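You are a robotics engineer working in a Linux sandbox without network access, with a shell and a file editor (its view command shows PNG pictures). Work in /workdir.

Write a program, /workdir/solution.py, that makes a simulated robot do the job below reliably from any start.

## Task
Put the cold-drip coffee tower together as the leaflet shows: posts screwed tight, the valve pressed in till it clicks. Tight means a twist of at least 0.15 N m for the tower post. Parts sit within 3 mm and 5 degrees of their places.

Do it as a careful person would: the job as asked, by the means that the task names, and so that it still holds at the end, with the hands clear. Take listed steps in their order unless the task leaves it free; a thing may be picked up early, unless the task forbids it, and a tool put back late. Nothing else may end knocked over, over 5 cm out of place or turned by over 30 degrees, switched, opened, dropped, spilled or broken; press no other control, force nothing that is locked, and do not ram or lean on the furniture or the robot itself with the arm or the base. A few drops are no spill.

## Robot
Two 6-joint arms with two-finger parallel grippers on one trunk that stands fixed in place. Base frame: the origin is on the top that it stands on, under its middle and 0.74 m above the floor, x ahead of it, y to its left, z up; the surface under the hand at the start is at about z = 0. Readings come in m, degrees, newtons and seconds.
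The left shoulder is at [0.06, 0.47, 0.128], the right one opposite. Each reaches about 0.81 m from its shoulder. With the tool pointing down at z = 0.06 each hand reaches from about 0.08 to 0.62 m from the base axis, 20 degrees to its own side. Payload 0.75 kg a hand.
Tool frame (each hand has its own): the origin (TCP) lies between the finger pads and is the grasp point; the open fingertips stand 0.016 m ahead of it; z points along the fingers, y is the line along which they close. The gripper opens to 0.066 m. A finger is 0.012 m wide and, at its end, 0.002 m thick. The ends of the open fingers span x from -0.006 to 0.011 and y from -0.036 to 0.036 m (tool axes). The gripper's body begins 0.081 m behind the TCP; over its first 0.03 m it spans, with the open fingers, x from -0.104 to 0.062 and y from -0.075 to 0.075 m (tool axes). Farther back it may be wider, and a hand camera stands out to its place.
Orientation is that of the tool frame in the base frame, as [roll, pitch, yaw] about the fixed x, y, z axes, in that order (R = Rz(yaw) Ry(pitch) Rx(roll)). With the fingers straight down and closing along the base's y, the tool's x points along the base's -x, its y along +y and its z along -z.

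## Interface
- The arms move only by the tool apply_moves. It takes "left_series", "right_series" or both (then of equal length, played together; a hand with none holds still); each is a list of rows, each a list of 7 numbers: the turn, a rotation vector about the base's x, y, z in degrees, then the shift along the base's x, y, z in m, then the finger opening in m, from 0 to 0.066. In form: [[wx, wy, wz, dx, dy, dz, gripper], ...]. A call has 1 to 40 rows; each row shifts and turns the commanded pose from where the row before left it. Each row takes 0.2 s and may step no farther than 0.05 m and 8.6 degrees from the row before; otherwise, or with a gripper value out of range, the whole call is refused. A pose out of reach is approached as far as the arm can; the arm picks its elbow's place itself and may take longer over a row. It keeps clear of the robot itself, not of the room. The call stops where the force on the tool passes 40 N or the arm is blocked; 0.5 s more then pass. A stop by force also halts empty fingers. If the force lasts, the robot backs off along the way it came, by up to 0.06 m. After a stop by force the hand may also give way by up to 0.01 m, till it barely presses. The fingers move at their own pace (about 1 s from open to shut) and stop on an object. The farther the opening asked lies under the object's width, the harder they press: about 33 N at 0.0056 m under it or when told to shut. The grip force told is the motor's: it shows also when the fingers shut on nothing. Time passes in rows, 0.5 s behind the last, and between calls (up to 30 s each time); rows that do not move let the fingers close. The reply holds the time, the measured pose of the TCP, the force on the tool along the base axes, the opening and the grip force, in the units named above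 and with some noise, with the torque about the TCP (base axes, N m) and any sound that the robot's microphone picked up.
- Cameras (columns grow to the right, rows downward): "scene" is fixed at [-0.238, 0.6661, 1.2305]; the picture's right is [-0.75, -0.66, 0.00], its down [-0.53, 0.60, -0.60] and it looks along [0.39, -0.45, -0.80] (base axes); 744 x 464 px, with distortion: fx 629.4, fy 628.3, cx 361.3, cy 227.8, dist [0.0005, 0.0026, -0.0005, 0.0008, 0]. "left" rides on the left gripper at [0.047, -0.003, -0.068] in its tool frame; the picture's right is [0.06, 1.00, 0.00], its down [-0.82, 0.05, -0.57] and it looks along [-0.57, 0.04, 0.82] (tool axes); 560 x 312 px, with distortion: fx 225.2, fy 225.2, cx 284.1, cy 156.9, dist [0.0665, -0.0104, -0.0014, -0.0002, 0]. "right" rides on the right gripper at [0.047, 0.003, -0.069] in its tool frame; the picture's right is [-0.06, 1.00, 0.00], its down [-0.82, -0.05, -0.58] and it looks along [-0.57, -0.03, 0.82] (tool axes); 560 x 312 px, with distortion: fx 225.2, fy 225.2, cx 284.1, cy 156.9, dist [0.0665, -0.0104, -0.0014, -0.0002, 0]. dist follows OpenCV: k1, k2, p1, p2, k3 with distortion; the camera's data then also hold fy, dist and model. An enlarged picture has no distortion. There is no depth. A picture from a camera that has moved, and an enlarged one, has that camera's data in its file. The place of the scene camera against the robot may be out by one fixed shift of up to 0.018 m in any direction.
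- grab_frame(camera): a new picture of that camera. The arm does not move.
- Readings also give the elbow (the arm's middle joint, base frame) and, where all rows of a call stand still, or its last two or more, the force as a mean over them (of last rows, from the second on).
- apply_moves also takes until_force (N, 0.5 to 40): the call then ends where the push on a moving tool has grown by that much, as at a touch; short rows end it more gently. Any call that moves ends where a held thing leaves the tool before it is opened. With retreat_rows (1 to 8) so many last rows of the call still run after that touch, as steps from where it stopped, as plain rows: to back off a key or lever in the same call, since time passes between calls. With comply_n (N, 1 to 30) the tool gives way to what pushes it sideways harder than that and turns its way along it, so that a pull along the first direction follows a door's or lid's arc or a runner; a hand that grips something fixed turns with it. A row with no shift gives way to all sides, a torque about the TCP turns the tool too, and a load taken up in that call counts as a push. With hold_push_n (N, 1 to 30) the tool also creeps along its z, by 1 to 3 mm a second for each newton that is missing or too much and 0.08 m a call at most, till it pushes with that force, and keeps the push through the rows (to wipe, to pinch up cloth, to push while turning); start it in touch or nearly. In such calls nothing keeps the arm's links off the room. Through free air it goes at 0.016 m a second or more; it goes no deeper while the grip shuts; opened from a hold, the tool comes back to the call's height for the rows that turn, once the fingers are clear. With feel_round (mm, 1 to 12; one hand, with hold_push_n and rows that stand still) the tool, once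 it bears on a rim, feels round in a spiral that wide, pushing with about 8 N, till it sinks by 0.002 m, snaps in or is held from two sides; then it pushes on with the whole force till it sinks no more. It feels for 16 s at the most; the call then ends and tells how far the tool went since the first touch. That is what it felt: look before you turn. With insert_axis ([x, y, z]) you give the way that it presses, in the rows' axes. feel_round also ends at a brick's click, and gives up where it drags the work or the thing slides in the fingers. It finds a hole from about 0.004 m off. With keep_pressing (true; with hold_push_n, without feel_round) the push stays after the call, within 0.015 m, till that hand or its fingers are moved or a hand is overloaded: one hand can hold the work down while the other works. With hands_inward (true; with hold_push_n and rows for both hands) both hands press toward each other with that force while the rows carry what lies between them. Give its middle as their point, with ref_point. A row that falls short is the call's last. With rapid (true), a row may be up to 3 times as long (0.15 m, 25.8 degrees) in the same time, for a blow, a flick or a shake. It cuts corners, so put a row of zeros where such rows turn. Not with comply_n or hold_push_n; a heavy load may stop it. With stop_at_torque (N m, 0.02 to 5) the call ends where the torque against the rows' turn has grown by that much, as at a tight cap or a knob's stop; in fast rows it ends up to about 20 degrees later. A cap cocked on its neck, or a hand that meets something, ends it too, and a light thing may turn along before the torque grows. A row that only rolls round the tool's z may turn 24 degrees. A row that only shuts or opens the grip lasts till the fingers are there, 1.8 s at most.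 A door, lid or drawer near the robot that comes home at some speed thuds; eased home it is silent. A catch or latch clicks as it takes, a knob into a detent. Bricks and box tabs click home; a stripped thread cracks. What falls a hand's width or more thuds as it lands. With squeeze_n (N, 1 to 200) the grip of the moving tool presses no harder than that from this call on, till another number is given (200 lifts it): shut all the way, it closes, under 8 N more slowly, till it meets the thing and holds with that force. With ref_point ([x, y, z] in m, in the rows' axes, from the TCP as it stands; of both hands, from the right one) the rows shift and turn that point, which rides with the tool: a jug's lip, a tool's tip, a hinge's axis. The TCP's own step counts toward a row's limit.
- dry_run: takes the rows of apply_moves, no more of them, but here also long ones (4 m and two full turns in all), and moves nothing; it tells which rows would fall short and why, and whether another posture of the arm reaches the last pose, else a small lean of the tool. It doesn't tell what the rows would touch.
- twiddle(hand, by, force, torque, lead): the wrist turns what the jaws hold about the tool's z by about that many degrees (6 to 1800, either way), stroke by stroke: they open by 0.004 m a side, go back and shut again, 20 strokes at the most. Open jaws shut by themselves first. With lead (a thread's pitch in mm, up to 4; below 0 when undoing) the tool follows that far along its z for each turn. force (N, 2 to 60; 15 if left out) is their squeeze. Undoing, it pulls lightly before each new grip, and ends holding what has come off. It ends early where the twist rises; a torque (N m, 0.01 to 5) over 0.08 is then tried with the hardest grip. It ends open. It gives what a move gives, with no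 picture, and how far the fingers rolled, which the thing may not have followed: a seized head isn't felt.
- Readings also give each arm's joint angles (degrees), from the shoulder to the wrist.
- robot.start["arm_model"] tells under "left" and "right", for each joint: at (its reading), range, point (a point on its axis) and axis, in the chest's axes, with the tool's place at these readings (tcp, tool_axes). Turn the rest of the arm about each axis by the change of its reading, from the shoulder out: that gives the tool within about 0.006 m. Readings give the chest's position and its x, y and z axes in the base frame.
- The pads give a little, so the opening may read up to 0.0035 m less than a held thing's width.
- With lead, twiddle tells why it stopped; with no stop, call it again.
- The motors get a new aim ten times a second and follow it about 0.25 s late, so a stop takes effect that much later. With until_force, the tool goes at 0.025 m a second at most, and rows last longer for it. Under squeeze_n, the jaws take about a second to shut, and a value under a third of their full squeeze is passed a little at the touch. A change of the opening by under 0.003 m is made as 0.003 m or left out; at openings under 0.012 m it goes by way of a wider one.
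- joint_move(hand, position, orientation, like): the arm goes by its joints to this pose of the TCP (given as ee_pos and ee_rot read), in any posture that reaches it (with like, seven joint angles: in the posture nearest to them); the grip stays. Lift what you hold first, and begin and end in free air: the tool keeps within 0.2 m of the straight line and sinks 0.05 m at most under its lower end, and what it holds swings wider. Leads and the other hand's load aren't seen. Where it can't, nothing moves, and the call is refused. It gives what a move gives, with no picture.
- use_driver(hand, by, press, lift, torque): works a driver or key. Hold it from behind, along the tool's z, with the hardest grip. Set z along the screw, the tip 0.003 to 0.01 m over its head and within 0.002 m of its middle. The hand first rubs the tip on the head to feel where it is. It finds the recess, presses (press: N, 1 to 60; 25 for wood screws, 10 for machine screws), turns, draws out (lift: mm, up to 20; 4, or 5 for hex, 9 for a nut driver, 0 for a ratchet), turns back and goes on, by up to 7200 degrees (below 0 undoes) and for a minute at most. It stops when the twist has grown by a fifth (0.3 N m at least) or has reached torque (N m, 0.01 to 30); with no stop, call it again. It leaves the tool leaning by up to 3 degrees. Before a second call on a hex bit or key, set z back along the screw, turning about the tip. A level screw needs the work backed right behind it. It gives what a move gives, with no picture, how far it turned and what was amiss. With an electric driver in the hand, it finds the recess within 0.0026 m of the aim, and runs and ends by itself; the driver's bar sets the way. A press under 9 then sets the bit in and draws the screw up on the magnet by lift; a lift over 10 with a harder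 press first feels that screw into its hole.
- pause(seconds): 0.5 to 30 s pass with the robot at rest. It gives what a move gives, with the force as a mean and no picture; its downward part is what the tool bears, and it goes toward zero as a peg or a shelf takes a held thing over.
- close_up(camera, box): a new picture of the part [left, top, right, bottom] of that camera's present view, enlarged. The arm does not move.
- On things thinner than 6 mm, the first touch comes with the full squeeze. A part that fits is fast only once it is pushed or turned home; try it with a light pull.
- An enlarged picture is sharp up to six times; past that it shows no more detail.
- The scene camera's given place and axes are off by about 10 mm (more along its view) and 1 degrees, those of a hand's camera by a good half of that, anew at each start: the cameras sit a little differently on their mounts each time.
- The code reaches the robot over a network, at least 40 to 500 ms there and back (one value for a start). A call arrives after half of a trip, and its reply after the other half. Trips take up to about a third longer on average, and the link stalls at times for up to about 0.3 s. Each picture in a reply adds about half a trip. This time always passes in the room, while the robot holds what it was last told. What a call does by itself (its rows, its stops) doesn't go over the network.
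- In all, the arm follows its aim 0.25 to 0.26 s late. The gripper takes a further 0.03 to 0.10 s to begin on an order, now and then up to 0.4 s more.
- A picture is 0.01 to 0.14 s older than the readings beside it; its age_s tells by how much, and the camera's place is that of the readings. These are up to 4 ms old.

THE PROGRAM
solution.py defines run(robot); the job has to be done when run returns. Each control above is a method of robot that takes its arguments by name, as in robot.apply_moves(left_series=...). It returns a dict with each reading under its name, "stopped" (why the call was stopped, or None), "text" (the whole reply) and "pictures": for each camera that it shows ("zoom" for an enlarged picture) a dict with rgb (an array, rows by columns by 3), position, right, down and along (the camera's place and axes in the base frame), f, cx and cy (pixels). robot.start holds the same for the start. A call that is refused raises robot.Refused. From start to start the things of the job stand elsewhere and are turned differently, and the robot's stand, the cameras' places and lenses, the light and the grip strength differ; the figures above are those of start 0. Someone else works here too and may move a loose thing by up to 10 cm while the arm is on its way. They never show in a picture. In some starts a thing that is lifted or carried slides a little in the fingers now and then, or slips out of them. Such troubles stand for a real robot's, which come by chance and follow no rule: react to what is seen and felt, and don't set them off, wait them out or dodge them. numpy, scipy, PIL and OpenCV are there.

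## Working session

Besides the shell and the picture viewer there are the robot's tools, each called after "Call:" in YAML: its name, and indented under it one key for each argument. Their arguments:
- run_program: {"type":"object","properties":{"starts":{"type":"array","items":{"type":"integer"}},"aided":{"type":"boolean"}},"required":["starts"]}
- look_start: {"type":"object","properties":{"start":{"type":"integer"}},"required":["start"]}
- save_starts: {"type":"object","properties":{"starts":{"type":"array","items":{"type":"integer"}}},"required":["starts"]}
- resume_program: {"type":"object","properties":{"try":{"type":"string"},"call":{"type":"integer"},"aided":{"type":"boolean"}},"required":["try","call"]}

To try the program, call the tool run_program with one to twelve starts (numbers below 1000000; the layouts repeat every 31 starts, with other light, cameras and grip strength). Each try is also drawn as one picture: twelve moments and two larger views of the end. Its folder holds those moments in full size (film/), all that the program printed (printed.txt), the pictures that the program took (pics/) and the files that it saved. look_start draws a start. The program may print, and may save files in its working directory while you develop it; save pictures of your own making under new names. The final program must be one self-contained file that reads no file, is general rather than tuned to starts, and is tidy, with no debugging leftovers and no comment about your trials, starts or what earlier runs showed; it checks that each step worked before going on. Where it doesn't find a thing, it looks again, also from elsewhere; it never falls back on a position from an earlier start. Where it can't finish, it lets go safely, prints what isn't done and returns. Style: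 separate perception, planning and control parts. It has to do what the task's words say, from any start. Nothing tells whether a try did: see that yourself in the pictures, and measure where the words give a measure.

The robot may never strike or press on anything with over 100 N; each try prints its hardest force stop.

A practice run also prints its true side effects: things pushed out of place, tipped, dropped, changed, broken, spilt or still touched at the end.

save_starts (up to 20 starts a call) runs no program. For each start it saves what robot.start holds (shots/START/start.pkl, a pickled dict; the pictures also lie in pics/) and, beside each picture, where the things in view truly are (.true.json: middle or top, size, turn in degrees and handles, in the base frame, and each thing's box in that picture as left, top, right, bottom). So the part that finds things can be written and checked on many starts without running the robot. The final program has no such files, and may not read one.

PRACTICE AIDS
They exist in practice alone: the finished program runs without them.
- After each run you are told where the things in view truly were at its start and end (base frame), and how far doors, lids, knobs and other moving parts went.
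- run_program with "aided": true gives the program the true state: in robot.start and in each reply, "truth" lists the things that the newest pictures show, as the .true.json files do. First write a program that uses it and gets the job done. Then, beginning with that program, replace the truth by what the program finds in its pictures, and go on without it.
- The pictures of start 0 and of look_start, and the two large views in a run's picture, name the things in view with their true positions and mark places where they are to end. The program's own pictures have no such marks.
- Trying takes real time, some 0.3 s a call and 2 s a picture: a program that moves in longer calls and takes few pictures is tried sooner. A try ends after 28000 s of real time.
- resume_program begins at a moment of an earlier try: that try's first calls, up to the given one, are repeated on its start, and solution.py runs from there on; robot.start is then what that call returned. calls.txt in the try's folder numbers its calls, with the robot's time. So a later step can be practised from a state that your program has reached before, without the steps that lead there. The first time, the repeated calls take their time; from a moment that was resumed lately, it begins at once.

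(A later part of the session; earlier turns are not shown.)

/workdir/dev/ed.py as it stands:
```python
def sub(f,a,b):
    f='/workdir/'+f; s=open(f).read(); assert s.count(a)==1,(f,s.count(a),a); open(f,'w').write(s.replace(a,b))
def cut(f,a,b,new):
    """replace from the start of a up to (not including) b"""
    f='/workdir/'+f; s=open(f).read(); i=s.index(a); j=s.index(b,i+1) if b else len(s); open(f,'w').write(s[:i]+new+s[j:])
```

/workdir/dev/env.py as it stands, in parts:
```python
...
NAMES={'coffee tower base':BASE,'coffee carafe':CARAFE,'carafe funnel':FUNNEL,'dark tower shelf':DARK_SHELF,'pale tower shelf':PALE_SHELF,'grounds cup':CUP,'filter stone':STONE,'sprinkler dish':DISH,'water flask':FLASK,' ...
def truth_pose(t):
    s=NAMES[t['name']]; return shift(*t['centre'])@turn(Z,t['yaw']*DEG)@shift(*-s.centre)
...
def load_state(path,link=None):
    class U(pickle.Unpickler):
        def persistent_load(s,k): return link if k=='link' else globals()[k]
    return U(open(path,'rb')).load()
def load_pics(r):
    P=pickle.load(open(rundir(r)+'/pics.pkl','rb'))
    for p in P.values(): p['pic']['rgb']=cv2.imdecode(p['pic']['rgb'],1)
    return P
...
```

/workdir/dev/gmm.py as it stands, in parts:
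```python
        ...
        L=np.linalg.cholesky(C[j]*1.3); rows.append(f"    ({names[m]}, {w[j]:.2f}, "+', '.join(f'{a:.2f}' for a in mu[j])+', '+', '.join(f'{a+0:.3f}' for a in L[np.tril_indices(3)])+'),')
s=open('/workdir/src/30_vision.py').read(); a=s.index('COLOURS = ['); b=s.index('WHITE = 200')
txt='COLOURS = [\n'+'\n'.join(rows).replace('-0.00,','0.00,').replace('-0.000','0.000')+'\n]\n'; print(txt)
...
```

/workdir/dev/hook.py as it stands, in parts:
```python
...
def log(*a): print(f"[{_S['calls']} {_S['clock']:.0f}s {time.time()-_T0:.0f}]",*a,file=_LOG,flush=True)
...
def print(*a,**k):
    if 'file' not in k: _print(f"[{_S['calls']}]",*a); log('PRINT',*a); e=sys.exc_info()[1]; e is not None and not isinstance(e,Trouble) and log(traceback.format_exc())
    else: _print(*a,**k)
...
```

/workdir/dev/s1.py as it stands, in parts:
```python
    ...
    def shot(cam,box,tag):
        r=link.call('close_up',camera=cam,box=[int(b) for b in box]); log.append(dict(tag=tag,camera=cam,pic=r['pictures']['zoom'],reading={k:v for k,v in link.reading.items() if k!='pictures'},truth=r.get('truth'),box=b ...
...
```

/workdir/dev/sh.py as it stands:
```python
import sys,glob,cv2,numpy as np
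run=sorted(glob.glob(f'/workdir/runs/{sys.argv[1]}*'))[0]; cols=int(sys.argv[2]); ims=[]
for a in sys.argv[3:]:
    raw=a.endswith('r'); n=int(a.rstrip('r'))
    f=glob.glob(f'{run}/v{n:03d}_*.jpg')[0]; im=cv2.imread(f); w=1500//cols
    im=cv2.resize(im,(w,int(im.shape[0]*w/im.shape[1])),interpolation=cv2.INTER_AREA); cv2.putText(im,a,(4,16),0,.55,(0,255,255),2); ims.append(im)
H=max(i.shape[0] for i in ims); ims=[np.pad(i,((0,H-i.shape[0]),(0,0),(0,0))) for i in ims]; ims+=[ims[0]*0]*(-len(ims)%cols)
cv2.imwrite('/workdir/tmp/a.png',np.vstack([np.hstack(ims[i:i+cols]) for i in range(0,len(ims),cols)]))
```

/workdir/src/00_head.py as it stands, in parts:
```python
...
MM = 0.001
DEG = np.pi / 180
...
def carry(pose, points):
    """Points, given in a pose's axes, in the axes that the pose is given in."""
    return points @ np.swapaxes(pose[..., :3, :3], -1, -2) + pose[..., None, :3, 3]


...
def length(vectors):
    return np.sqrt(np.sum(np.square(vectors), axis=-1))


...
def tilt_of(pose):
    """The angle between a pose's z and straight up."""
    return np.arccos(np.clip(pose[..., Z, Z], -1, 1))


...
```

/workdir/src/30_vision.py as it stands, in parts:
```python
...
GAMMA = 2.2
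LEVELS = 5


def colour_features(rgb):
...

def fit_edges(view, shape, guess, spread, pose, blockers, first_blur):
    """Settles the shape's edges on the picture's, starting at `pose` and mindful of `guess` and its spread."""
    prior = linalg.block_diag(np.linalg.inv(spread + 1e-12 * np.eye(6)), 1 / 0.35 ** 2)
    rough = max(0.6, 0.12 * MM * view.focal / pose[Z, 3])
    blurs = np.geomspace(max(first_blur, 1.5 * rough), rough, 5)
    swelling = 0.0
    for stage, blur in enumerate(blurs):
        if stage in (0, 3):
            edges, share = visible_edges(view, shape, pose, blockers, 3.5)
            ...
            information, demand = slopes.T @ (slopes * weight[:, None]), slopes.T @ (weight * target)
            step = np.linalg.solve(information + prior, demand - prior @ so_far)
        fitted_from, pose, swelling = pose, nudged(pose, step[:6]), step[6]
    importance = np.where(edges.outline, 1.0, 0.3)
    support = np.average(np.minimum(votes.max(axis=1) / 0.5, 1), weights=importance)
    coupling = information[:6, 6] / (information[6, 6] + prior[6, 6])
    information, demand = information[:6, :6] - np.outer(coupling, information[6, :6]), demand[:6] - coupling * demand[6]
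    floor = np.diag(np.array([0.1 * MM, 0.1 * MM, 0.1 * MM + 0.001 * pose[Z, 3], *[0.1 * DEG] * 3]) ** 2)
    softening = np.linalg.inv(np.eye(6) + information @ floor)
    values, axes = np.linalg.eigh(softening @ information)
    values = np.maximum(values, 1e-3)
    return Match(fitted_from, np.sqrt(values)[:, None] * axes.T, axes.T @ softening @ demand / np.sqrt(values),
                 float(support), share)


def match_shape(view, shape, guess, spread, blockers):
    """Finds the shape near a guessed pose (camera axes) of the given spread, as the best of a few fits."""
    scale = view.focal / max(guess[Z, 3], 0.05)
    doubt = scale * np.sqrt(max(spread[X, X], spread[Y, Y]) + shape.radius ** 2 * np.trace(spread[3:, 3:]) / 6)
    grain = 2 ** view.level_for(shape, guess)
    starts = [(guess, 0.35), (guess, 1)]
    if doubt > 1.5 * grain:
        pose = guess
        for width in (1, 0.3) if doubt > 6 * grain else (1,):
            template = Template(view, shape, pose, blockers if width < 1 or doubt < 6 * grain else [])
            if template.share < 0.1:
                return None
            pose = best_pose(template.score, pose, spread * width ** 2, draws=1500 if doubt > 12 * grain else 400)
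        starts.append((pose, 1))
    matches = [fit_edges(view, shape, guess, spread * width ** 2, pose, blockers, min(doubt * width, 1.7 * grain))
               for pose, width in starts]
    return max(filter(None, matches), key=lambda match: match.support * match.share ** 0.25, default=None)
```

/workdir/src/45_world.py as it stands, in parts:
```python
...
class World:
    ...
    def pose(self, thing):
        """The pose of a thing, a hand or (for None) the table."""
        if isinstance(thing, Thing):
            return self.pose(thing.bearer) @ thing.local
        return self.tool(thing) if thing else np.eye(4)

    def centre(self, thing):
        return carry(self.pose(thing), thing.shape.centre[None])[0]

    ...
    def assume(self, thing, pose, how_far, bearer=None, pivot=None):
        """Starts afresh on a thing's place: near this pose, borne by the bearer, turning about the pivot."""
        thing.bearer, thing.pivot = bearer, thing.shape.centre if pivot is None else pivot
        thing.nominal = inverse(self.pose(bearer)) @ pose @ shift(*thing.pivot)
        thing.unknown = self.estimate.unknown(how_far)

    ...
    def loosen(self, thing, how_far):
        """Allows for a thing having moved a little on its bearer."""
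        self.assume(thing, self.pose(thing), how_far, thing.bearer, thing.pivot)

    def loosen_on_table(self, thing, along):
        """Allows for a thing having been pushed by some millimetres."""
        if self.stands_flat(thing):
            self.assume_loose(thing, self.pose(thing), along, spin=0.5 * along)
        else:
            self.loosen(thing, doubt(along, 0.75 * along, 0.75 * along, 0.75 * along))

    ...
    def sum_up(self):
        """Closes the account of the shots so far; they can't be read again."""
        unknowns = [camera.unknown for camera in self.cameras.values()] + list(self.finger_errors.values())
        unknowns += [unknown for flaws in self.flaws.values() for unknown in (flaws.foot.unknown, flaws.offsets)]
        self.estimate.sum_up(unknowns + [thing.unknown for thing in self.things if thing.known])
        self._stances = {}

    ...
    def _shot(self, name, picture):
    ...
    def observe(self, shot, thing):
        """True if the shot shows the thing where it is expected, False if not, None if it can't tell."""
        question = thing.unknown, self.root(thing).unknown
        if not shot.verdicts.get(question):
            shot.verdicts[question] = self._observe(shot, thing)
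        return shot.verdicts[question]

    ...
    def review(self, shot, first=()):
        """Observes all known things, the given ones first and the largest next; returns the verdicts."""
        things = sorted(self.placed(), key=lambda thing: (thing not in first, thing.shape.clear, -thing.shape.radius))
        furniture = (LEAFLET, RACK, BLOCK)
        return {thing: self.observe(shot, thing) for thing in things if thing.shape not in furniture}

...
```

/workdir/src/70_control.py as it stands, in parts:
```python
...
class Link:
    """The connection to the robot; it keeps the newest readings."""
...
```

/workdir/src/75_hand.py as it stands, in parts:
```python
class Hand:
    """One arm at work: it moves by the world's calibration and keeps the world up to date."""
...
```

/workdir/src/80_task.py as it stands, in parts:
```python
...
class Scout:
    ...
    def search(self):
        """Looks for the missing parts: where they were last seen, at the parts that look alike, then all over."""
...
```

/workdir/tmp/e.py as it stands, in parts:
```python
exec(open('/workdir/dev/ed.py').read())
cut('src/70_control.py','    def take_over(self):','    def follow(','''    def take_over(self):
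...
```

```bash
cd /workdir && cat > dev/theld.py <<'E'
# offline: replay the shots between take and first lowering; report error of held thing against base
exec(open('/workdir/dev/env.py').read())
import re,multiprocessing as mp
WANT=sys.argv[1].split(',')
def cases(r):
    L=open(r+'/log.txt').read().split('\n'); out=[]; cur=None
    for l in L:
        if not l.startswith('['): continue
        n=int(l[1:].split()[0])
        if 'STATE' in l: st=n; cur=None
        m=re.search(r'  take (left|right) (.*?) ([\d.]+) \(.*\) lean (\S+) yaw (\S+)',l)
        if m: cur=dict(run=os.path.basename(r),state=st,hand=m.group(1),name=m.group(2),h=float(m.group(3)),lean=int(m.group(4)),shots=[],taken=False)
        if cur and 'taken, opening' in l: cur['taken']=True
        if cur and cur['taken'] and '   shot ' in l: cur['shots'].append(n)
        if cur and 'PUT DOWN' in l: cur=None
        if cur and cur['taken'] and 'lowered to' in l:
            if any(cur['name'].startswith(w) for w in WANT): out.append(cur)
            cur=None
    return out
def reconcile(w,shots,thing):
    if any(w.observe(s,thing) is False for s in shots):
        w.loosen(thing,Hand.IN_GRIP)
        for s in shots[::-1]: w.observe(s,thing)
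def one(r):
    cs=cases(r); out=[]
    if not cs: return out
    P=load_pics(os.path.basename(r))
    for c in cs:
        link=Link.__new__(Link); link.reading=P[c['shots'][0]]['reading']; link.clicks=0
        b=load_state(f"{r}/state_{c['state']}.pkl",link); w=b.world; w.sum_up(); w.loosen_on_table(b.base,1)
        thing=next(t for t in w.things if t.shape.name==c['name']); shots=[]
        for k,n in enumerate(c['shots']):
            p=P[n]; link.reading=p['reading']; shot=w._shot(p['name'],p['pic'])
            if k==0:
                o=[o for o in p['obs'] if o['shape']==c['name']]
                if not o: break
                w.assume(thing,shot.camera.pose@o[0]['guess'],Hand.IN_GRIP,c['hand'],np.array([0,0,c['h']*MM]))
            elif p['name']==c['hand']: w.loosen(thing,Hand.IN_GRIP); shots=[]
            w.review(shot,[thing]); shots.append(shot)
        else:
            tr={t['name']:t for n in sorted(P) if n<=c['shots'][-1] for t in (P[n]['truth'] or []) if 'centre' in t}
            def err():
                t=next(t for t in tr.values() if NAMES.get(t['name']) is thing.shape)
                return (w.centre(thing)-t['centre']-w.centre(b.base)+tr['coffee tower base']['centre'])*1000,tilt_of(w.pose(thing))/DEG-t['tilt']
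            v=[w.observe(s,thing) for s in shots]; e0,t0=err(); reconcile(w,shots,thing); e1,t1=err(); v1=[w.observe(s,thing) for s in shots]
            out.append((c['run'],c['name'],c['lean'],v,e0,t0,v1,e1,t1))
    return out
if __name__=='__main__':
    if len(sys.argv)>2: exec(open(sys.argv[2]).read())
    R=[x for o in mp.Pool(2).map(one,sorted(glob.glob('/workdir/runs/02[67]_start*')),1) for x in o]
    s=lambda v:''.join({True:'Y',False:'N',None:'?'}[x] for x in v)
    for run,name,lean,v,e0,t0,v1,e1,t1 in R:
        if max(length(e0[:2]),length(e1[:2]))>1.2 or False in v: print(run,name,lean,s(v),e0.round(1),'%.1f'%t0,'->',s(v1),e1.round(1),'%.1f'%t1)
    for name in sorted({x[1] for x in R}):
        a=np.array([(length(x[4][:2]),length(x[7][:2])) for x in R if x[1]==name]); print(name,len(a),'mean',a.mean(0),'max',a.max(0))
E
time python3 dev/theld.py carafe,cup,flask,filter
```

```text
026_start13 flask 60 YY [-0.6  1.1  1.6] 0.5 -> YY [-0.6  1.1  1.6] 0.5
026_start14 carafe 10 Y? [ 0.6 -1.2 -0.6] 0.6 -> Y? [ 0.6 -1.2 -0.6] 0.6
026_start14 filter stone 0 YN [ 0.5 -0.7  1.7] -0.4 -> YY [ 0.7 -0.6  1.9] -0.4
026_start14 flask 10 YN [ 0.8  2.4 -0.9] -0.7 -> NY [ 1.5 -2.7 -0.2] -0.6
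026_start15 filter stone 0 YN [ 0.2 -0.7  1.2] -1.8 -> YY [ 0.2 -0.8  1.7] -1.1
026_start15 flask 20 YN [ 1.2  0.2 -0.1] 0.2 -> YY [ 1.  -0.9  0.7] 1.9
026_start18 filter stone 10 YN [-0.3 -0.6  0.5] -1.9 -> YY [-0.1 -0.4  1.3] 0.1
026_start18 flask 30 YN [-0.4  0.8 -0.1] 0.3 -> YY [ 0.2 -2.   0.8] 0.9
026_start19 carafe 40 YY [2.2 1.  0.5] -0.8 -> YY [2.2 1.  0.5] -0.8
026_start19 flask 30 YN [-0.4  1.5 -1.1] -0.3 -> NY [ 1.8 -2.4 -2.9] -0.2
026_start3 filter stone -30 YY [-0.7  1.1  1.9] -0.7 -> YY [-0.7  1.1  1.9] -0.7
026_start3 flask 40 YN [ 1.8  2.4 -0.7] -0.2 -> YY [ 1.3  0.4 -0.2] -0.2
027_start3 flask 50 YN [-0.1  1.3  0.1] 0.4 -> YY [-0.2 -0.7  0.4] 0.3
027_start31 flask 10 YY [ 0.6  2.3 -0.6] -0.9 -> YY [ 0.6  2.3 -0.6] -0.9
027_start32 flask 30 YN [ 0.7  0.9 -0.4] 0.2 -> YY [ 0.1 -0.5  0.2] 0.7
027_start33 cup 50 YN [ 0.   1.6 -0.7] -3.2 -> YY [-0.4 -0.5  1.3] 0.1
027_start33 flask 50 YN [2.1 2.6 0.8] 0.2 -> YY [ 0.3 -0.2  1. ] 1.4
027_start35 carafe 0 Y? [ 1.4  0.  -0.9] 0.5 -> Y? [ 1.4  0.  -0.9] 0.5
027_start35 cup 0 YY [-1.3  0.6 -0.4] 0.1 -> YY [-1.3  0.6 -0.4] 0.1
027_start37 carafe 0 YY [-0.1  1.7  1. ] -0.7 -> YY [-0.1  1.7  1. ] -0.7
027_start38 filter stone -20 YY [ 0.4 -1.2  0.8] -0.6 -> YY [ 0.4 -1.2  0.8] -0.6
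027_start38 flask 20 Y? [ 2.  -0.5 -0.3] 0.5 -> Y? [ 2.  -0.5 -0.3] 0.5
027_start39 flask 30 YN [ 1.3  1.  -1. ] 0.1 -> NY [ 0.7 -1.   0.4] 0.8
carafe 17 mean [0.94 0.94] max [2.37 2.37]
cup 18 mean [0.83 0.77] max [1.64 1.46]
filter stone 17 mean [0.77 0.76] max [1.32 1.32]
flask 17 mean [1.54 1.35] max [3.3  3.11]
real	0m46.729s
user	1m26.954s
sys	0m1.769s
```

```bash
cd /workdir && python3 dev/sh.py 026_start14 2 688 689 && cp tmp/a.png tmp/b.png && python3 dev/sh.py 027_start33 2 967 968 && python3 -c "
import cv2,numpy as np
a=cv2.imread('tmp/a.png');b=cv2.imread('tmp/b.png');cv2.imwrite('tmp/a.png',np.vstack([b,a]))"; cat src/10_solids.py
```

```text
MATERIALS = TABLE, WALNUT, BRASS, MAPLE, OAK, CLAY, SLATE, BLACK, STEEL, GLASS, PLAIN = range(11)


@dataclass
class Edges:
    """Points on the edges of a shape, as seen from some place."""
    points: np.ndarray
    tangents: np.ndarray
    normals: np.ndarray     # point out of the material
    outline: np.ndarray     # true where the shape ends in the picture, false on its creases

    def __len__(self):
        return len(self.points)

    def only(self, keep):
        return Edges(self.points[keep], self.tangents[keep], self.normals[keep], self.outline[keep])

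    @staticmethod
    def joined(pieces):
        pieces = [Edges(*np.zeros((3, 0, 3)), np.zeros(0, bool))] + pieces
        return Edges(*(np.concatenate(column) for column in zip(*(vars(p).values() for p in pieces))))


class Lathe:
    """A turned solid. Its profile runs (radius, height) from the bottom round the outside.

    A third number in a profile point changes the material from there on.
    """

    def __init__(self, material, profile, at=(0, 0), painted=False):
        self.profile = np.array([point[:2] for point in profile], float) * MM
        self.materials = []
        for point in profile[:-1]:
            material = point[2] if len(point) > 2 else material
            self.materials.append(material)
        self.at = np.array([*at, 0.0]) * MM
        self.painted = painted
        self.steps = np.diff(self.profile, axis=0)
        self.faces = unit(self.steps[:, ::-1] * [1, -1])
        low, high = self.profile[:, 1].min(), self.profile[:, 1].max()
        self.centre = self.at + UP * (low + high) / 2
        self.radius = length(self.profile - [0, (low + high) / 2]).max()

    def edges(self, eye, spacing):
        eye = eye - self.at
        pieces = [self._rim(i, eye, spacing) for i in range(len(self.profile)) if self.profile[i, 0] > 0]
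        pieces += [flank for i in range(len(self.steps)) for flank in self._flanks(i, eye, spacing)]
        edges = Edges.joined(pieces)
        edges.points += self.at
        return edges

    def _rim(self, i, eye, spacing):
        radius, height = self.profile[i]
        before, after = max(i - 1, 0), min(i, len(self.steps) - 1)
        angles = 2 * np.pi * midpoints(max(12, int(2 * np.pi * radius / spacing)))
        out = np.stack([np.cos(angles), np.sin(angles), 0 * angles], axis=1)
        points = radius * out + height * UP
        sides = [self.faces[k, 0] * out + self.faces[k, 1] * UP for k in (before, after)]
        facing = [np.sum(side * (eye - points), axis=1) > 0 for side in sides]
        outline = facing[0] != facing[1]
        sharp = self.faces[before] @ self.faces[after] < 0.55
        marked = self.painted or self.materials[before] != self.materials[after]
        keep = outline | ((sharp or marked) & facing[0])
        return Edges(points, np.cross(UP, out), unit(sides[0] + sides[1]), outline).only(keep)

    def _flanks(self, i, eye, spacing):
        (radius, height), (outward, upward) = self.profile[i], self.faces[i]
        if outward < 0.2:
            return
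        cosine = (radius - upward / outward * (eye[Z] - height)) / max(length(eye[:2]), 1e-9)
        count = round(length(self.steps[i]) / spacing)
        if abs(cosine) >= 1 or count == 0:
            return
        along = self.profile[i] + midpoints(count)[:, None] * self.steps[i]
        for side in (1, -1):
            angle = np.arctan2(eye[Y], eye[X]) + side * np.arccos(cosine)
            plane = np.array([[np.cos(angle), np.sin(angle), 0], UP])
            yield Edges(along @ plane, np.tile(unit(self.steps[i]) @ plane, (count, 1)),
                        np.tile(self.faces[i] @ plane, (count, 1)), np.full(count, True))

    def hit(self, origins, rays):
        """How far along each ray the surface is met first, and the material there."""
        o, d = (origins - self.at).T[:, :, None], rays.T[:, :, None]
        (r0, z0), (dr, dz) = self.profile[:-1].T, self.steps.T
        flat = np.abs(dz) < 1e-9
        with np.errstate(all="ignore"):
            slope = np.where(flat, 0, dr / dz)
            radius, growth = r0 + slope * (o[Z] - z0), slope * d[Z]
            a = d[X] ** 2 + d[Y] ** 2 - growth ** 2
            b = o[X] * d[X] + o[Y] * d[Y] - radius * growth
            root = np.sqrt(b * b - a * (o[X] ** 2 + o[Y] ** 2 - radius ** 2))
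            reach = np.where(flat, (z0 - o[Z]) / d[Z], np.stack([(-b - root) / a, (-b + root) / a]))
            share = np.where(flat, (np.hypot(o[X] + reach * d[X], o[Y] + reach * d[Y]) - r0) / dr,
                             (o[Z] + reach * d[Z] - z0) / dz)
            reach = np.where((reach > 0) & (share >= 0) & (share <= 1), reach, np.inf).min(axis=0)
        return reach.min(axis=1), np.take(self.materials, reach.argmin(axis=1))

    def distance(self, points):
        """The distance of each point from the surface, below zero inside."""
        points = points - self.at
        r = np.hypot(points[:, :1], points[:, 1:2]) - self.profile[:-1, 0]
        z = points[:, 2:] - self.profile[:-1, 1]
        dr, dz = self.steps.T
        share = np.clip((r * dr + z * dz) / (dr * dr + dz * dz), 0, 1)
        gap = np.hypot(r - share * dr, z - share * dz).min(axis=1)
        crossings = ((z < 0) != (z < dz)) & ((r * dz - z * dr) * dz < 0)
        return np.where(crossings.sum(axis=1) % 2, -gap, gap)

    def skin(self, spacing):
        """Points spread over the surface."""
        rings = []
        for start, step in zip(self.profile, self.steps):
            for radius, height in np.linspace(start, start + step, int(length(step) / spacing) + 1, False):
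                angles = 2 * np.pi * midpoints(int(2 * np.pi * radius / spacing) + 3)
                rings.append(np.stack([radius * np.cos(angles), radius * np.sin(angles), height + 0 * angles], 1))
        return np.vstack(rings) + self.at


class Hull:
    """A convex solid round the given corners. Edges count only up to `rounded` from a corner."""

    def __init__(self, material, corners, rounded=0.0, painted=False):
        self.corners = np.array(corners, float) * MM
        self.materials, self.rounded, self.painted = [material], rounded * MM, painted
        hull = ConvexHull(self.corners)
        self.planes = np.unique(hull.equations.round(7), axis=0)
        self.triangles = self.corners[hull.simplices]
        self.creases = []
        for a, neighbours in enumerate(hull.neighbors):
            for k, b in enumerate(neighbours):
                sides = hull.equations[[a, b], :3]
                if a < b and sides[0] @ sides[1] < 0.999:
                    self.creases.append((*self.corners[np.delete(hull.simplices[a], k)], sides))
        self.centre = (self.corners.min(axis=0) + self.corners.max(axis=0)) / 2
        self.radius = length(self.corners - self.centre).max()

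    def edges(self, eye, spacing):
        pieces = []
        for start, end, sides in self.creases:
            facing = sides @ (eye - start) > 0
            span = length(end - start) - 2 * self.rounded
            count = round(span / spacing)
            if count > 0 and (facing.sum() == 1 or (facing.all() and sides[0] @ sides[1] < 0.55)):
                tangent = unit(end - start)
                points = start + (self.rounded + span * midpoints(count))[:, None] * tangent
                pieces.append(Edges(points, np.tile(tangent, (count, 1)), np.tile(unit(sides.sum(axis=0)), (count, 1)),
                                    np.full(count, not facing.all())))
        return Edges.joined(pieces)

    def hit(self, origins, rays):
        height = origins @ self.planes[:, :3].T + self.planes[:, 3]
        rate = rays @ self.planes[:, :3].T
        rate[rate == 0] = 1e-15
        reach = -height / rate
        enter = np.where(rate < 0, reach, 0).max(axis=1).clip(0)
        leave = np.where(rate > 0, reach, np.inf).min(axis=1)
        return np.where(enter < leave, enter, np.inf), np.full(len(rays), self.materials[0])

    def distance(self, points):
        return (points @ self.planes[:, :3].T + self.planes[:, 3]).max(axis=1)

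    def skin(self, spacing):
        points = [self.corners]
        for a, b, c in self.triangles:
            count = int(max(length(b - a), length(c - b), length(a - c)) / spacing) + 1
            i, j = np.triu_indices(count + 1)
            points.append(a + np.outer(j / count, b - a) + np.outer(i / count, c - b))
        points = np.vstack(points)
        _, spaced = np.unique(np.round(points / spacing), axis=0, return_index=True)
        return points[np.union1d(np.arange(len(self.corners)), spaced)]


def prism(material, outline, heights, **options):
    return Hull(material, [(x, y, z) for x, y in outline for z in heights], **options)


def box(material, xs, ys, zs, **options):
    return prism(material, list(itertools.product(xs, ys)), zs, **options)


def spot(material, radius, height, at=(0, 0)):
    """A round patch painted on a level face: an inlay, or the mouth of a hole."""
    return Lathe(material, [(radius, height), (0, height)], at, painted=True)


class Shape:
    """A rigid thing made of solids. Its origin is on its underside; round shapes turn about z."""

    def __init__(self, name, solids, colour=None):
        self.name, self.solids = name, solids
        self.colour = solids[0].materials[0] if colour is None else colour
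        self.bulk = [solid for solid in solids if not solid.painted]
        self.round = len(solids) == 1 and isinstance(solids[0], Lathe)
        self.clear = self.colour == GLASS
        self.skin = np.vstack([solid.skin(max(7 * MM, solid.radius / 10)) for solid in self.bulk])
        self.coloured = np.vstack([solid.skin(solid.radius / 2) for solid in solids
                                   if set(solid.materials) != {PLAIN}] or [self.skin])
        self.centre = (self.skin.min(axis=0) + self.skin.max(axis=0)) / 2 * ([0, 0, 1] if self.round else 1)
        self.radius = length(self.skin - self.centre).max()
        self.height = self.skin[:, Z].max()

    def edges(self, eye, spacing):
        """The edges that the shape itself does not hide from the eye."""
        pieces = []
        for solid in self.solids:
            edges = solid.edges(eye, spacing)
            for other in self.bulk:
                if other is not solid and not solid.painted:
                    edges = edges.only(other.distance(edges.points) > 0.1 * MM)
            pieces.append(edges)
        edges = Edges.joined(pieces)
        lifted = edges.points + 0.3 * MM * edges.normals
        return edges.only(self.hit(lifted, eye - lifted)[0] > 1)

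    def hit(self, origins, rays):
        origins = np.broadcast_to(origins, rays.shape)
        reach, materials = np.full(len(rays), np.inf), np.full(len(rays), -1)
        directions = unit(rays)
        for solid in self.solids:
            offset = solid.centre - origins
            ahead = np.maximum(np.sum(offset * directions, axis=1), 0)
            near = np.flatnonzero(np.sum(offset * offset, axis=1) - ahead ** 2 <= solid.radius ** 2)
            if len(near):
                found, material = solid.hit(origins[near], rays[near])
                first = found < reach[near]
                reach[near[first]], materials[near[first]] = found[first], material[first]
        return reach, materials

    def distance(self, points):
        return np.min([solid.distance(points) for solid in self.bulk], axis=0)
```

View /workdir/tmp/a.png

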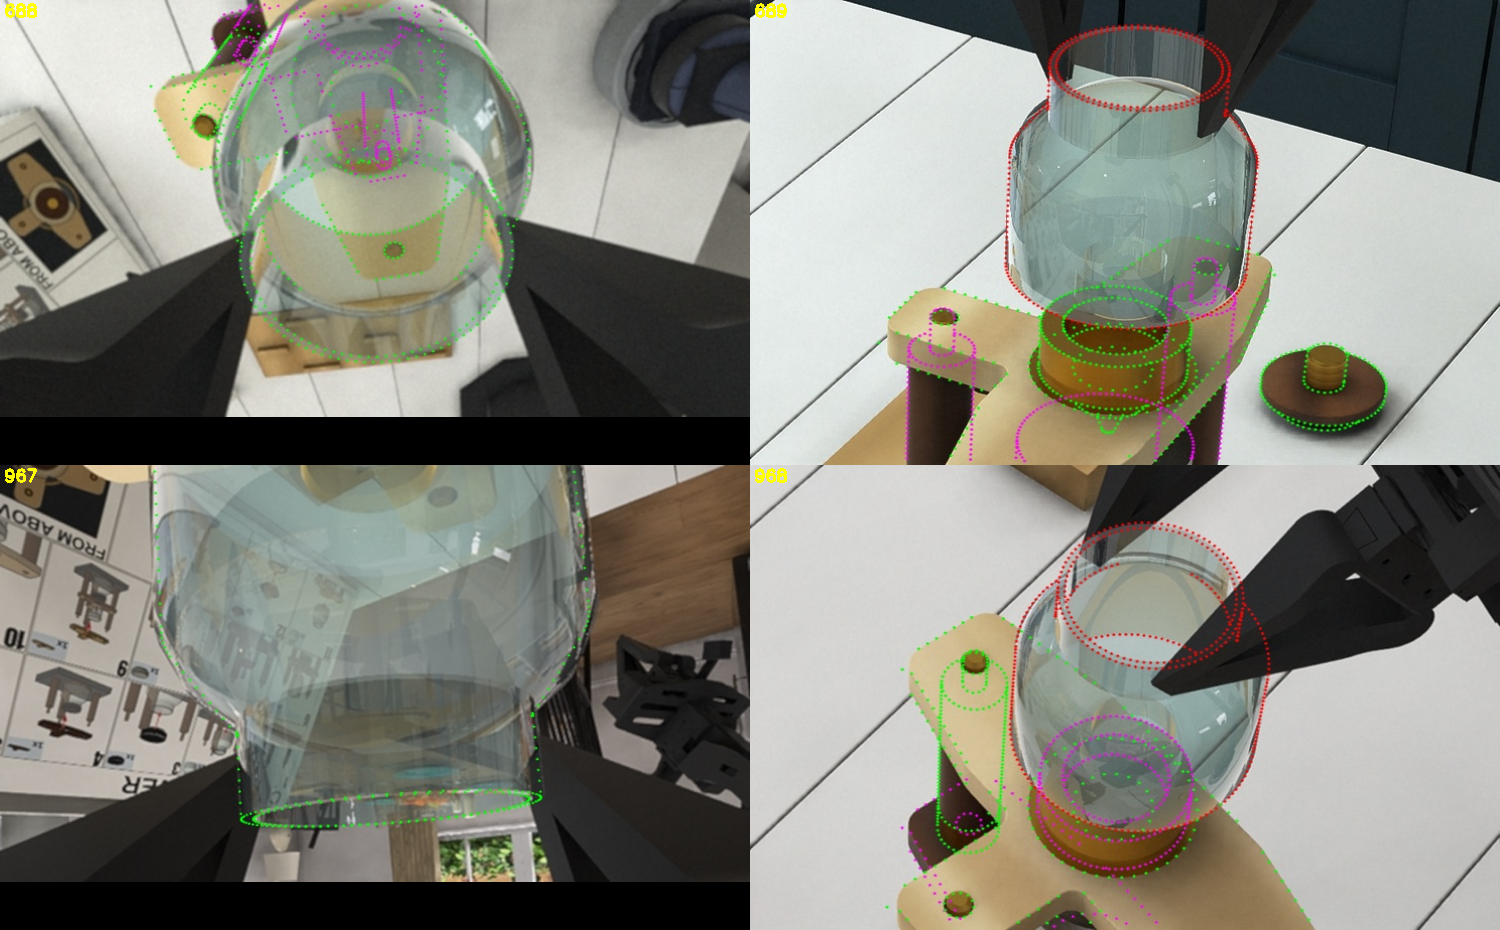

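```bash
cd /workdir && cat dev/fitprof.py | head -60; cat > tmp/p1.py <<'E'
import inspect
src=open('/workdir/src/30_vision.py').read()
a=src.index('def fit_edges'); b=src.index('def match_shape')
code=src[a:b].replace("    softening =","    if shape.clear:\n        sight = np.append(carry(pose, shape.centre[None])[0], np.zeros(3))\n        floor += float(os.environ['K']) ** 2 * np.outer(sight, sight) + np.diag([float(os.environ['A'])*MM]*3+[float(os.environ['B'])*DEG]*3)**2\n    softening =")
exec(code,globals())
E
for p in "0.02 0 0" "0.02 0.3 0.5" "0.04 0.3 1"; do set -- $p; echo "== $p"; K=$1 A=$2 B=$3 python3 dev/theld.py carafe,cup,flask tmp/p1.py | grep -E "N|mean"; done
```

```text
exec(open('/workdir/dev/env.py').read())
MODELS={
'lid':(dict(rp=22.8,c=1.5,zd=8,zt=13,rk=9,zk=28.5,ck=1.3),lambda p:Shape('lid',[Lathe(WALNUT,[(0,0),(p['rp']-p['c'],0),(p['rp'],p['c']),(p['rp'],p['zd']),(28,p['zd']),(28,p['zt']),(p['rk'],p['zt'],BRASS),(p['rk'],p['zk']-p['ck']),(p['rk']-p['ck'],p['zk']),(0,p['zk'])])])),
'flask':(dict(rp=15.8,z1=10,r1=34,z2=16,rb=38,z3=42,r4=35,z4=54,z5=64,zf=3,zi=13),lambda p:Shape('flask',[Lathe(GLASS,[(0,0),(p['rp']-1.5,0),(p['rp'],1.5),(p['rp'],p['z1']),(p['r1'],p['z1']),(p['rb'],p['z2']),(p['rb'],p['z3']),(p['r4'],p['z4']),(27,p['z5']),(27,80),(25,80),(25,p['z5']-1),(p['r4']-2,p['z4']-1),(p['rb']-2,p['z3']),(p['rb']-2,p['z2']+1),(p['r1']-1,p['zi']),(p['rp']-2.3,p['zi']),(p['rp']-2.3,p['zf']),(0,p['zf'])])])),
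'valve':(dict(r0=2,r1=5,z1=8,z2=12,rp=12.5,z3=24,ri=16.8,zf=29),lambda p:Shape('valve',[Lathe(BRASS,[(0,0),(p['r0'],0),(p['r1'],p['z1']),(p['r1'],p['z2']),(p['rp']-1.2,p['z2']),(p['rp'],p['z2']+1.2),(p['rp'],p['z3']),(24,p['z3']),(24,40),(p['ri'],40),(p['ri'],p['zf']),(0,p['zf'])])])),
'post':(dict(zc=14,zs=88,rp=4,zt=100,c=1),lambda p:Shape('post',[Lathe(BRASS,[(0,0),(11,0),(11,p['zc'],WALNUT),(11,p['zs']),(p['rp'],p['zs'],BRASS),(p['rp'],p['zt']-p['c']),(p['rp']-p['c'],p['zt']),(0,p['zt'])])],WALNUT)),
'filter stone':(dict(zd=5,rs=3,zk=29,rk=6,zt=43),lambda p:Shape('filter stone',[Lathe(CLAY,[(0,0),(23,0),(23,p['zd']),(p['rs'],p['zd'],PLAIN),(p['rs'],p['zk']),(p['rk'],p['zk'],STEEL),(p['rk'],p['zt']),(0,p['zt'])])])),
'cup':(dict(rb=19,z1=18,zi=21.5,ri=17,zf=3),lambda p:Shape('cup',[Lathe(GLASS,[(0,0),(p['rb']-1.5,0),(p['rb'],1.5),(p['rb'],p['z1']),(27,p['z1']),(27,74),(25,74),(25,p['zi']),(p['ri'],p['zi']),(p['ri'],p['zf']),(0,p['zf'])])])),
'sprinkler dish':(dict(rb=22.8,z1=7,zt=20,ri=28.9,zf=12),lambda p:Shape('sprinkler dish',[Lathe(STEEL,[(0,0),(p['rb']-1.5,0),(p['rb'],1.5),(p['rb'],p['z1']),(29,p['z1']),(29,p['zt']),(p['ri'],p['zt']),(0,p['zf'])])])),
'carafe':(dict(rb=41,z1=36,z2=54,zf=3),lambda p:Shape('carafe',[Lathe(GLASS,[(0,0),(p['rb'],0),(p['rb'],p['z1']),(27,p['z2']),(27,72),(25,72),(25,p['z2']-1),(p['rb']-2,p['z1']-1),(p['rb']-2,p['zf']),(0,p['zf'])])])),
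}
MODELS['lid']=(dict(r0=20,rp=22.3,c=3,zd=8,zt=13,rk=9,zk=29,ck=1.3,e=.8),lambda p:Shape('lid',[Lathe(WALNUT,[(0,0),(p['r0'],0),(p['rp'],p['c']),(p['rp'],p['zd']),(28,p['zd']),(28,p['zt']-p['e']),(28-p['e'],p['zt']),(p['rk'],p['zt'],BRASS),(p['rk'],p['zk']-p['ck']),(p['rk']-p['ck'],p['zk']),(0,p['zk'])])]))
MODELS['flask']=(dict(rp=15.8,z1=11,r1=34,z2=16,r2=38,rb=38.5,z3=42,r4=36.5,z4=53,r5=32,z5=60,z6=65,zf=3,zi=13,ri=13.5),lambda p:Shape('flask',[Lathe(GLASS,[(0,0),(p['rp']-1.5,0),(p['rp'],1.5),(p['rp'],p['z1']),(p['r1'],p['z1']),(p['r2'],p['z2']),(p['rb'],p['z3']),(p['r4'],p['z4']),(p['r5'],p['z5']),(27,p['z6']),(27,80),(25,80),(25,p['z6']-1),(p['r4']-2,p['z4']-1),(p['rb']-2,p['z3']),(p['r2']-2,p['z2']+1),(p['r1']-1,p['zi']),(p['ri'],p['zi']),(p['ri'],p['zf']),(0,p['zf'])])]))
MODELS['carafe']=(dict(r0=39.5,z0=2,rb=41,z1=35,r2=36,z2=46,z3=57,zf=5,ri=39),lambda p:Shape('carafe',[Lathe(GLASS,[(0,0),(p['r0'],0),(p['rb'],p['z0']),(p['rb'],p['z1']),(p['r2'],p['z2']),(27,p['z3']),(27,72),(25,72),(25,p['z3']-1),(p['ri'],p['z1']),(p['ri'],p['zf']),(0,p['zf'])])]))
runs=sys.argv[1].split(','); PP=[load_pics(r) for r in runs]
for name in sys.argv[2:]:
    obs=[]
    for P in PP:
        for k,p in P.items():
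            for o in p['obs'][:3]:
                if o['shape']==name and o['support']>.45 and p['pic']['f']/o['pose'][2,3]>2200: obs.append((p,o))
    obs=obs[::max(1,len(obs)//26)]
    obs=[(view_of(p),o['pose'],[b for b in blockers_of(p,o) if length(b[1][:3,3]-o['pose'][:3,3])<.15]) for p,o in obs]
    par,mk=MODELS[name]; S=np.diag(doubt(1.5,1.5,1.5,1.5))**2
    def ev(p,upd=False):
        s=mk(p); v=[]
        for i,(view,T,b) in enumerate(obs):
            m=fit_edges(view,s,T,S,T,b,2.0); v.append(m.support if m else .4)
            if upd and m: obs[i]=(view,m.pose,b)
        return np.mean(v)
    t=time.time(); s0=np.mean([(fit_edges(v,SHAPES[name],T,S,T,b,2.0) or Match(0,0,0,.4,0)).support for v,T,b in obs]); ev(par,True); best=ev(par)
    for step in (1.5,1,.5):
        for k in par:
            for sg in (1,-1):
                ok=False
                while True:
                    q=dict(par); q[k]=round(q[k]+sg*step,1)
                    if q[k]<=0.2: break
                    e=ev(q)
                    if e>best+.003: best,par,ok=e,q,True
                    else: break
                if ok: ev(par,True); best=ev(par); break
    print(name,len(obs),'%.3f -> %.3f'%(s0,best),par,'%.0fs'%(time.time()-t),flush=True)
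    s=mk(par); ims=[]
    for view,T,b in obs[::max(1,len(obs)//4)][:4]:
        v=crop(view,s,T,370); ims.append(overlay(v,[(s,T)],1,b,7))
    sheet(ims,4,f'/workdir/tmp/fit_{name[:4]}.png')
== 0.02 0 0
carafe 17 mean [0.74 0.74] max [1.48 1.48]
cup 18 mean [0.81 0.81] max [1.61 1.61]
flask 17 mean [0.94 0.94] max [2.27 2.27]
== 0.02 0.3 0.5
carafe 17 mean [0.75 0.75] max [1.46 1.46]
cup 18 mean [0.83 0.83] max [1.56 1.56]
flask 17 mean [0.92 0.92] max [2.29 2.29]
== 0.04 0.3 1
carafe 17 mean [0.77 0.77] max [1.6 1.6]
cup 18 mean [0.85 0.85] max [1.58 1.58]
flask 17 mean [0.99 0.99] max [3.42 3.42]
```

```bash
cd /workdir && python3 - <<'E'
exec(open('dev/ed.py').read())
sub('src/30_vision.py',"""    softening = np.linalg.inv(np.eye(6) + information @ floor)
""","""    if shape.clear:
        sight = carry(pose, shape.centre[None])[0]
        floor[:3, :3] += GLASS_SIZE_DOUBT ** 2 * np.outer(sight, sight)
    softening = np.linalg.inv(np.eye(6) + information @ floor)
""")
sub('src/30_vision.py',"""LEVELS = 5
""","""LEVELS = 5
GLASS_SIZE_DOUBT = 0.02     # the inner and the outer face of a glass wall look alike
""")
E
ls runs/027_start33 | grep -v -E "^v[0-9]|^state" ; tail -30 runs/027_start33/printed.txt | cut -c1-250
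cat > dev/ends.py <<'E'
exec(open('/workdir/dev/env.py').read())
CH=[('coffee carafe',None),('carafe funnel','coffee carafe'),('grounds cup',None),('filter stone','grounds cup'),('sprinkler dish','grounds cup'),('drip valve',None),('water flask','drip valve'),('flask lid','water flask')]
print(' '*14,*['%-11s'%n.split()[-1] for n,_ in CH]); A=[]
for r in sorted(sum([glob.glob(f'/workdir/runs/{a}_start*') for a in sys.argv[1:]],[])):
    P=pickle.load(open(r+'/pics.pkl','rb')); tr={t['name']:t for n in sorted(P) for t in (P[n]['truth'] or []) if 'centre' in t}
    if not tr: continue
    B=truth_pose(tr['coffee tower base']); row=[]
    for n,p in CH:
        c=np.array(tr[n]['centre']); d=(c-B[:3,3])[:2]; e=(c-tr[p]['centre'])[:2] if p else d
        row.append((length(d)*1000,length(e)*1000,tr[n]['tilt']))
    A.append(row); print('%-14s'%r.split('/')[-1],*['%3.1f %3.1f %-2d '%x for x in row])
print('%-14s'%'mean',*['%3.1f %3.1f %-2d '%tuple(x) for x in np.mean(A,0)])
E
python3 dev/ends.py 026 027
```

```text
calls.txt
film
film.png
log.txt
pics
pics.pkl
printed.txt
rec.pkl
solution.py
[626] cup: the cup doesn't go into its place
[736] cup: the cup doesn't go into its place
[1052] The tower is built.
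[1052] real 1606s, in calls 1320s, calls 1052, cwd /workdir/runs/027_start33
               carafe      funnel      cup         stone       dish        valve       flask       lid        
026_start11    1.1 1.1 0   1.1 0.0 0   1.3 1.3 0   1.7 2.0 0   1.2 1.0 0   1.3 1.3 0   1.3 0.0 0   0.7 1.0 0  
026_start13    0.6 0.6 0   0.9 1.4 0   2.7 2.7 0   1.8 1.4 0   2.8 1.0 0   0.9 0.9 0   0.9 1.0 0   0.9 1.0 0  
026_start14    0.7 0.7 0   0.7 1.0 0   0.7 0.7 0   0.7 1.0 0   0.7 0.0 0   0.7 0.7 0   1.6 1.0 0   2.6 1.0 0  
026_start15    1.5 1.5 0   0.7 1.0 0   0.7 0.7 0   0.8 1.4 0   0.5 1.0 0   0.5 0.5 0   0.7 1.0 0   1.7 1.0 0  
026_start18    0.4 0.4 0   0.7 1.0 0   1.2 1.2 0   1.7 1.0 0   1.3 1.4 0   0.4 0.4 0   0.7 1.0 0   1.7 1.0 0  
026_start19    0.9 0.9 0   0.9 0.0 0   1.8 1.8 0   0.8 1.0 0   1.8 0.0 0   1.8 1.8 0   1.8 0.0 0   2.7 1.0 0  
026_start3     0.3 0.3 0   1.1 1.0 0   1.3 1.3 0   1.7 1.0 0   0.3 1.0 0   0.3 0.3 0   0.3 0.0 0   2.3 2.0 0  
027_start3     0.8 0.8 0   1.7 1.0 0   0.7 0.7 0   0.6 1.0 0   1.6 1.0 0   1.5 1.5 0   1.5 0.0 0   3.4 2.0 0  
027_start31    1.2 1.2 0   1.2 0.0 0   0.5 0.5 0   1.1 1.4 0   1.2 1.0 0   1.2 1.2 0   2.1 1.0 0   1.2 1.0 0  
027_start32    0.9 0.9 0   0.9 0.0 0   0.4 0.4 0   1.3 1.0 0   1.1 1.4 0   0.9 0.9 0   0.7 1.4 0   1.3 1.0 0  
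027_start33    0.2 0.2 0   1.2 1.0 0   0.2 0.2 0   0.8 1.0 0   0.2 0.0 0   0.8 0.8 0   0.8 0.0 0   2.1 1.4 0  
027_start35    0.8 0.8 0   0.8 0.0 0   0.7 0.7 0   0.6 1.0 0   0.7 0.0 0   0.7 0.7 0   0.7 0.0 0   0.8 1.0 0  
027_start36    0.7 0.7 0   0.4 1.0 0   1.7 1.7 0   1.2 1.0 0   1.7 0.0 0   0.4 0.4 0   1.2 1.0 0   0.4 1.0 0  
027_start37    0.7 0.7 0   0.7 1.4 0   1.6 1.6 0   1.6 1.0 0   2.5 1.4 0   0.7 0.7 0   0.7 1.0 0   0.7 1.0 0  
027_start38    0.5 0.5 0   1.1 1.4 0   0.5 0.5 0   0.5 1.0 0   1.1 1.4 0   0.5 0.5 0   1.1 1.0 0   2.0 1.0 0  
027_start39    1.3 1.3 0   1.3 0.0 0   0.9 0.9 0   1.7 1.0 0   1.8 1.0 0   0.6 0.6 0   1.7 1.4 0   2.7 1.0 0  
027_start40    1.1 1.1 0   1.1 0.0 0   1.9 1.9 0   2.8 1.0 0   1.7 1.0 0   0.3 0.3 0   1.0 1.0 0   1.0 0.0 0  
mean           0.8 0.8 0   1.0 0.7 0   1.1 1.1 0   1.3 1.1 0   1.3 0.8 0   0.8 0.8 0   1.1 0.7 0   1.6 1.1 0  
```

```bash
cd /workdir && for r in 027_start3 027_start39 026_start3; do echo == $r; awk '/STATE step 13/{f=1} f' runs/$r/log.txt | awk '/taken/{f=1} f' | cut -c1-200 | sed -e 's/, [a-z ]*:[YN?] [0-9./]*//g' | tail -22 | grep -v travel; done
```

```text
== 027_start3
== 027_start39
== 026_start3
```

```bash
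cd /workdir && for r in 027_start3 027_start39 026_start3; do echo == $r; awk '/STATE step 13|STATE step 12 lid/{f=1} f' runs/$r/log.txt | awk '/verify/{f=1} f' | sed -e 's/, [a-z ]*:[YN?] [0-9./]*//g' -e 's/ T \[.*\] z/ z/' | cut -c1-150 | grep -v travel | head -22; done; grep STATE runs/027_start3/log.txt | tail -3
```

```text
== 027_start3
[1016 1618s 1489]    verify True  err[ 1.5  1.6 -0. ] tilt 0.0/0
[1016 1618s 1489]    verify True  err[ 1.5  1.6 -0. ] tilt 0.0/0
[1017 1620s 1490]       glide  [-0.1  0.7 -0.4] [0.2 0.  0.1] F [6.4, 9.3, 5.5] z 356.8
[1018 1621s 1490]       glide  [ 0.2  1.1 -0.4] [0.1 0.3 0. ] F [-5.4, -6.9, -6.2] z 356.8
[1019 1622s 1491]       glide  [0.2 0.7 1.5] [-0.1 -0.   0.2] F [4.4, 6.8, 3.7] z 358.7
[1020 1623s 1492]       glide  [0.1 0.7 1.4] [-0.   0.   0.2] F [6.8, 9.0, 5.1] z 358.6
[1021 1624s 1492]       glide  [-0.   1.2 -1.4] [-0.2  0.1  0.2] F [7.0, 9.5, 5.3] z 355.8
[1022 1626s 1494]       glide touch [-0.7  0.7  0.6] [-0.1 -0.   0.3] F [4.3, 6.8, 4.6] z 353.4
[1023 1627s 1497]       glide touch [-0.3  1.5  0.1] [-0.1  0.1 -0. ] F [5.5, 9.0, 5.0] z 349.9
[1024 1628s 1500]       glide touch [-0.6  0.5  0.5] [-0.  -0.  -0.1] F [6.2, 8.4, 6.1] z 347.2
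[1025 1629s 1503]       glide touch [-1.3 -0.1  3.6] [ 0.3 -0.3  0. ] F [5.2, 8.0, 6.6] z 347.4
[1026 1631s 1506]       glide touch [-0.9  0.1  6.4] [ 0.8 -0.8  0.1] F [4.4, 8.4, 7.4] z 347.2
[1027 1632s 1509]       glide touch [0.1 1.  9. ] [ 1.  -1.3  0.1] F [3.3, 4.7, 14.6] z 346.8
[1027 1632s 1509]   lowered to 0.7
[1028 1632s 1510]    shot right f577 0.1s lid:Y 0.68/0.90/3 | err[2.5 2.7 0. ] tilt 0.7/0
[1028 1632s 1510]   in hand [ 3.3 -0.   0.5] [ 0.3  1.9 -0.4]
[1028 1632s 1510]    takes True [0.4 1.1 0.8] [-0.7  0.4  0. ] drop 0.0
[1029 1634s 1514]       glide touch [-0.4 -0.4  0.1] [ 0.  -0.  -0.2] F [5.1, 7.4, 3.4] z 347.1
[1030 1635s 1516]       grip 24.0 -> 24.6 0.1
[1031 1638s 1517]       glide  [-0.3  0.5  0.3] [ 0.2  0.  -0.1] F [-5.8, -8.7, -6.7] z 397.3
[1032 1638s 1517]    shot right f529 0.0s  | err[ 3.   2.4 -0.8] tilt 0.5/0
[1033 1638s 1518]    shot scene f3745 0.2s lid:Y 0.78/1.00/1 | err[ 3.2  1.8 -0.5] tilt 0.3/0
== 027_start39
[754 1133s 1148]    verify True  err[-0.9 -3.4 -0. ] tilt 0.1/0
[754 1133s 1148]    verify True  err[-0.9 -3.4 -0. ] tilt 0.1/0
[755 1135s 1149]       glide  [-0.7  1.   2.6] [ 0.2 -0.2 -0. ] F [6.2, 7.9, 6.5] z 358.4
[756 1136s 1150]       glide  [-0.2  0.   0.7] [ 0.2 -0.2 -0.1] F [5.2, 8.0, 6.5] z 356.5
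[757 1137s 1151]       glide touch [-0.5 -0.5 -0. ] [ 0.1 -0.  -0.1] F [6.9, 8.7, 6.0] z 353.5
[758 1138s 1152]       glide touch [-0.7 -0.9 -0.6] [ 0.1 -0.  -0. ] F [4.4, 7.2, 4.9] z 349.9
[759 1139s 1154]       glide touch [ 0.2  1.3 -0.9] [-0.1 -0.1 -0.1] F [1.6, 0.3, 2.6] z 346.6
[760 1140s 1156]       glide touch [-1.2  0.5  1.9] [ 0.3 -0.2 -0. ] F [5.1, 7.9, 6.7] z 346.4
[761 1141s 1158]       glide touch [-1.7 -0.3  5.1] [ 0.5 -0.4  0.1] F [4.9, 7.9, 8.1] z 346.6
[761 1141s 1158]   lowered to 1.8
[762 1141s 1159]    shot right f574 0.2s lid:Y 0.74/0.71/4 | err[-0.9 -2.7  0.7] tilt 0.3/1
[762 1141s 1159]   in hand [ 0.3 -0.1 -0.4] [-0.1  1.3  0.1]
[762 1141s 1159]    takes True [-1.5 -0.3  1.7] [-0.5 -0.2 -0. ] drop 0.0
[763 1142s 1162]       glide touch [-0.7 -0.8 -0.2] [ 0.   0.  -0.1] F [3.9, 5.1, 3.2] z 346.6
[764 1144s 1164]       grip 24.0 -> 24.5 0.4
[765 1146s 1166]       glide  [-1.2 -0.9 -1.3] [-0.1 -0.2  0.2] F [-5.2, -7.6, -8.2] z 391.6
[766 1146s 1167]    shot right f486 0.3s lid:Y 0.81/0.75/1 | err[-0.1 -2.9 -0.1] tilt 1.5/0
[767 1146s 1168]    shot scene f2980 0.2s lid:Y 0.82/1.00/24 | err[ 0.2 -2.8 -0. ] tilt 0.8/0
[767 1146s 1168]    takes True [-0.5 -0.1  0.9] [0.3 0.2 0. ] drop 0
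[767 1146s 1168]   CHECK lid True [-0.2 -0.4  0.4] [0.2 0.2 0. ]
[768 1152s 1170] PRINT The tower is built.
[768 1152s 1171] PRINT real 1171s, in calls 948s, calls 768, cwd /workdir/runs/027_start39
== 026_start3
[1280 2100s 2267]    verify True  err[ 3.1  1.1 -0. ] tilt 0.1/0
[1280 2100s 2267] SEARCH ['lid']
[1282 2102s 2269] find; lost: ['lid']
[1286 2102s 2273] find; lost: ['lid']
[1288 2110s 2277]       grip 66.0 -> 65.9 0.1
[1289 2110s 2278] find; lost: []
[1294 2117s 2283] reconsider err[3.5 1.7 0.2] tilt 0.0/0
[1294 2117s 2283] DISOWN lid
[1294 2117s 2283] LOSE lid
[1294 2117s 2286] RECONSIDERED lid err[3.5 1.7 0.3] tilt 0.0/0
[1294 2117s 2286] search done; missing []
[1294 2117s 2286]   errand 4.6 right 50 direct
[1294 2117s 2286]   take right lid 23 (0, 0) lean 50 yaw 60
[1295 2122s 2288]       grip 32.0 -> 31.9 0.0
[1297 2126s 2291]    shot right f642 0.1s lid:Y 0.71/1.00/1 | err[4.5 2.7 0.2] tilt 0.0/0
[1297 2126s 2291]    fingers True 0.75 21
[1298 2129s 2292]       glide  [ 0.7 -2.5 -2.6] [-1.3 -1.5 -0.4] F [-4.9, -1.3, 1.0] z 58.5
[1299 2130s 2292]       glide  [ 1.1 -2.2 -1.8] [-0.9 -1.1  0. ] F [-3.7, -0.3, 1.0] z 59.4
[1300 2131s 2293]       glide  [ 0.5 -1.7 -1.5] [-0.5 -0.8  0.3] F [-4.8, -2.1, 0.8] z 59.6
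[1301 2132s 2293]       glide  [0.2 0.1 0.4] [-0.3 -0.5  0.5] F [-5.9, -1.5, 0.7] z 61.5
[1302 2133s 2294]       glide  [ 0.  -0.1 -0.9] [-0.1  0.2 -0.1] F [0.5, 0.3, 2.3] z 60.2
[1303 2133s 2294]    shot right f636 0.1s lid:Y 0.70/1.00/3 | err[4.5 2.9 0.2] tilt 0.0/0
[930 1507s 1369] STATE press
[965 1549s 1423] STATE step 11 flask
[998 1592s 1468] STATE step 12 lid
```

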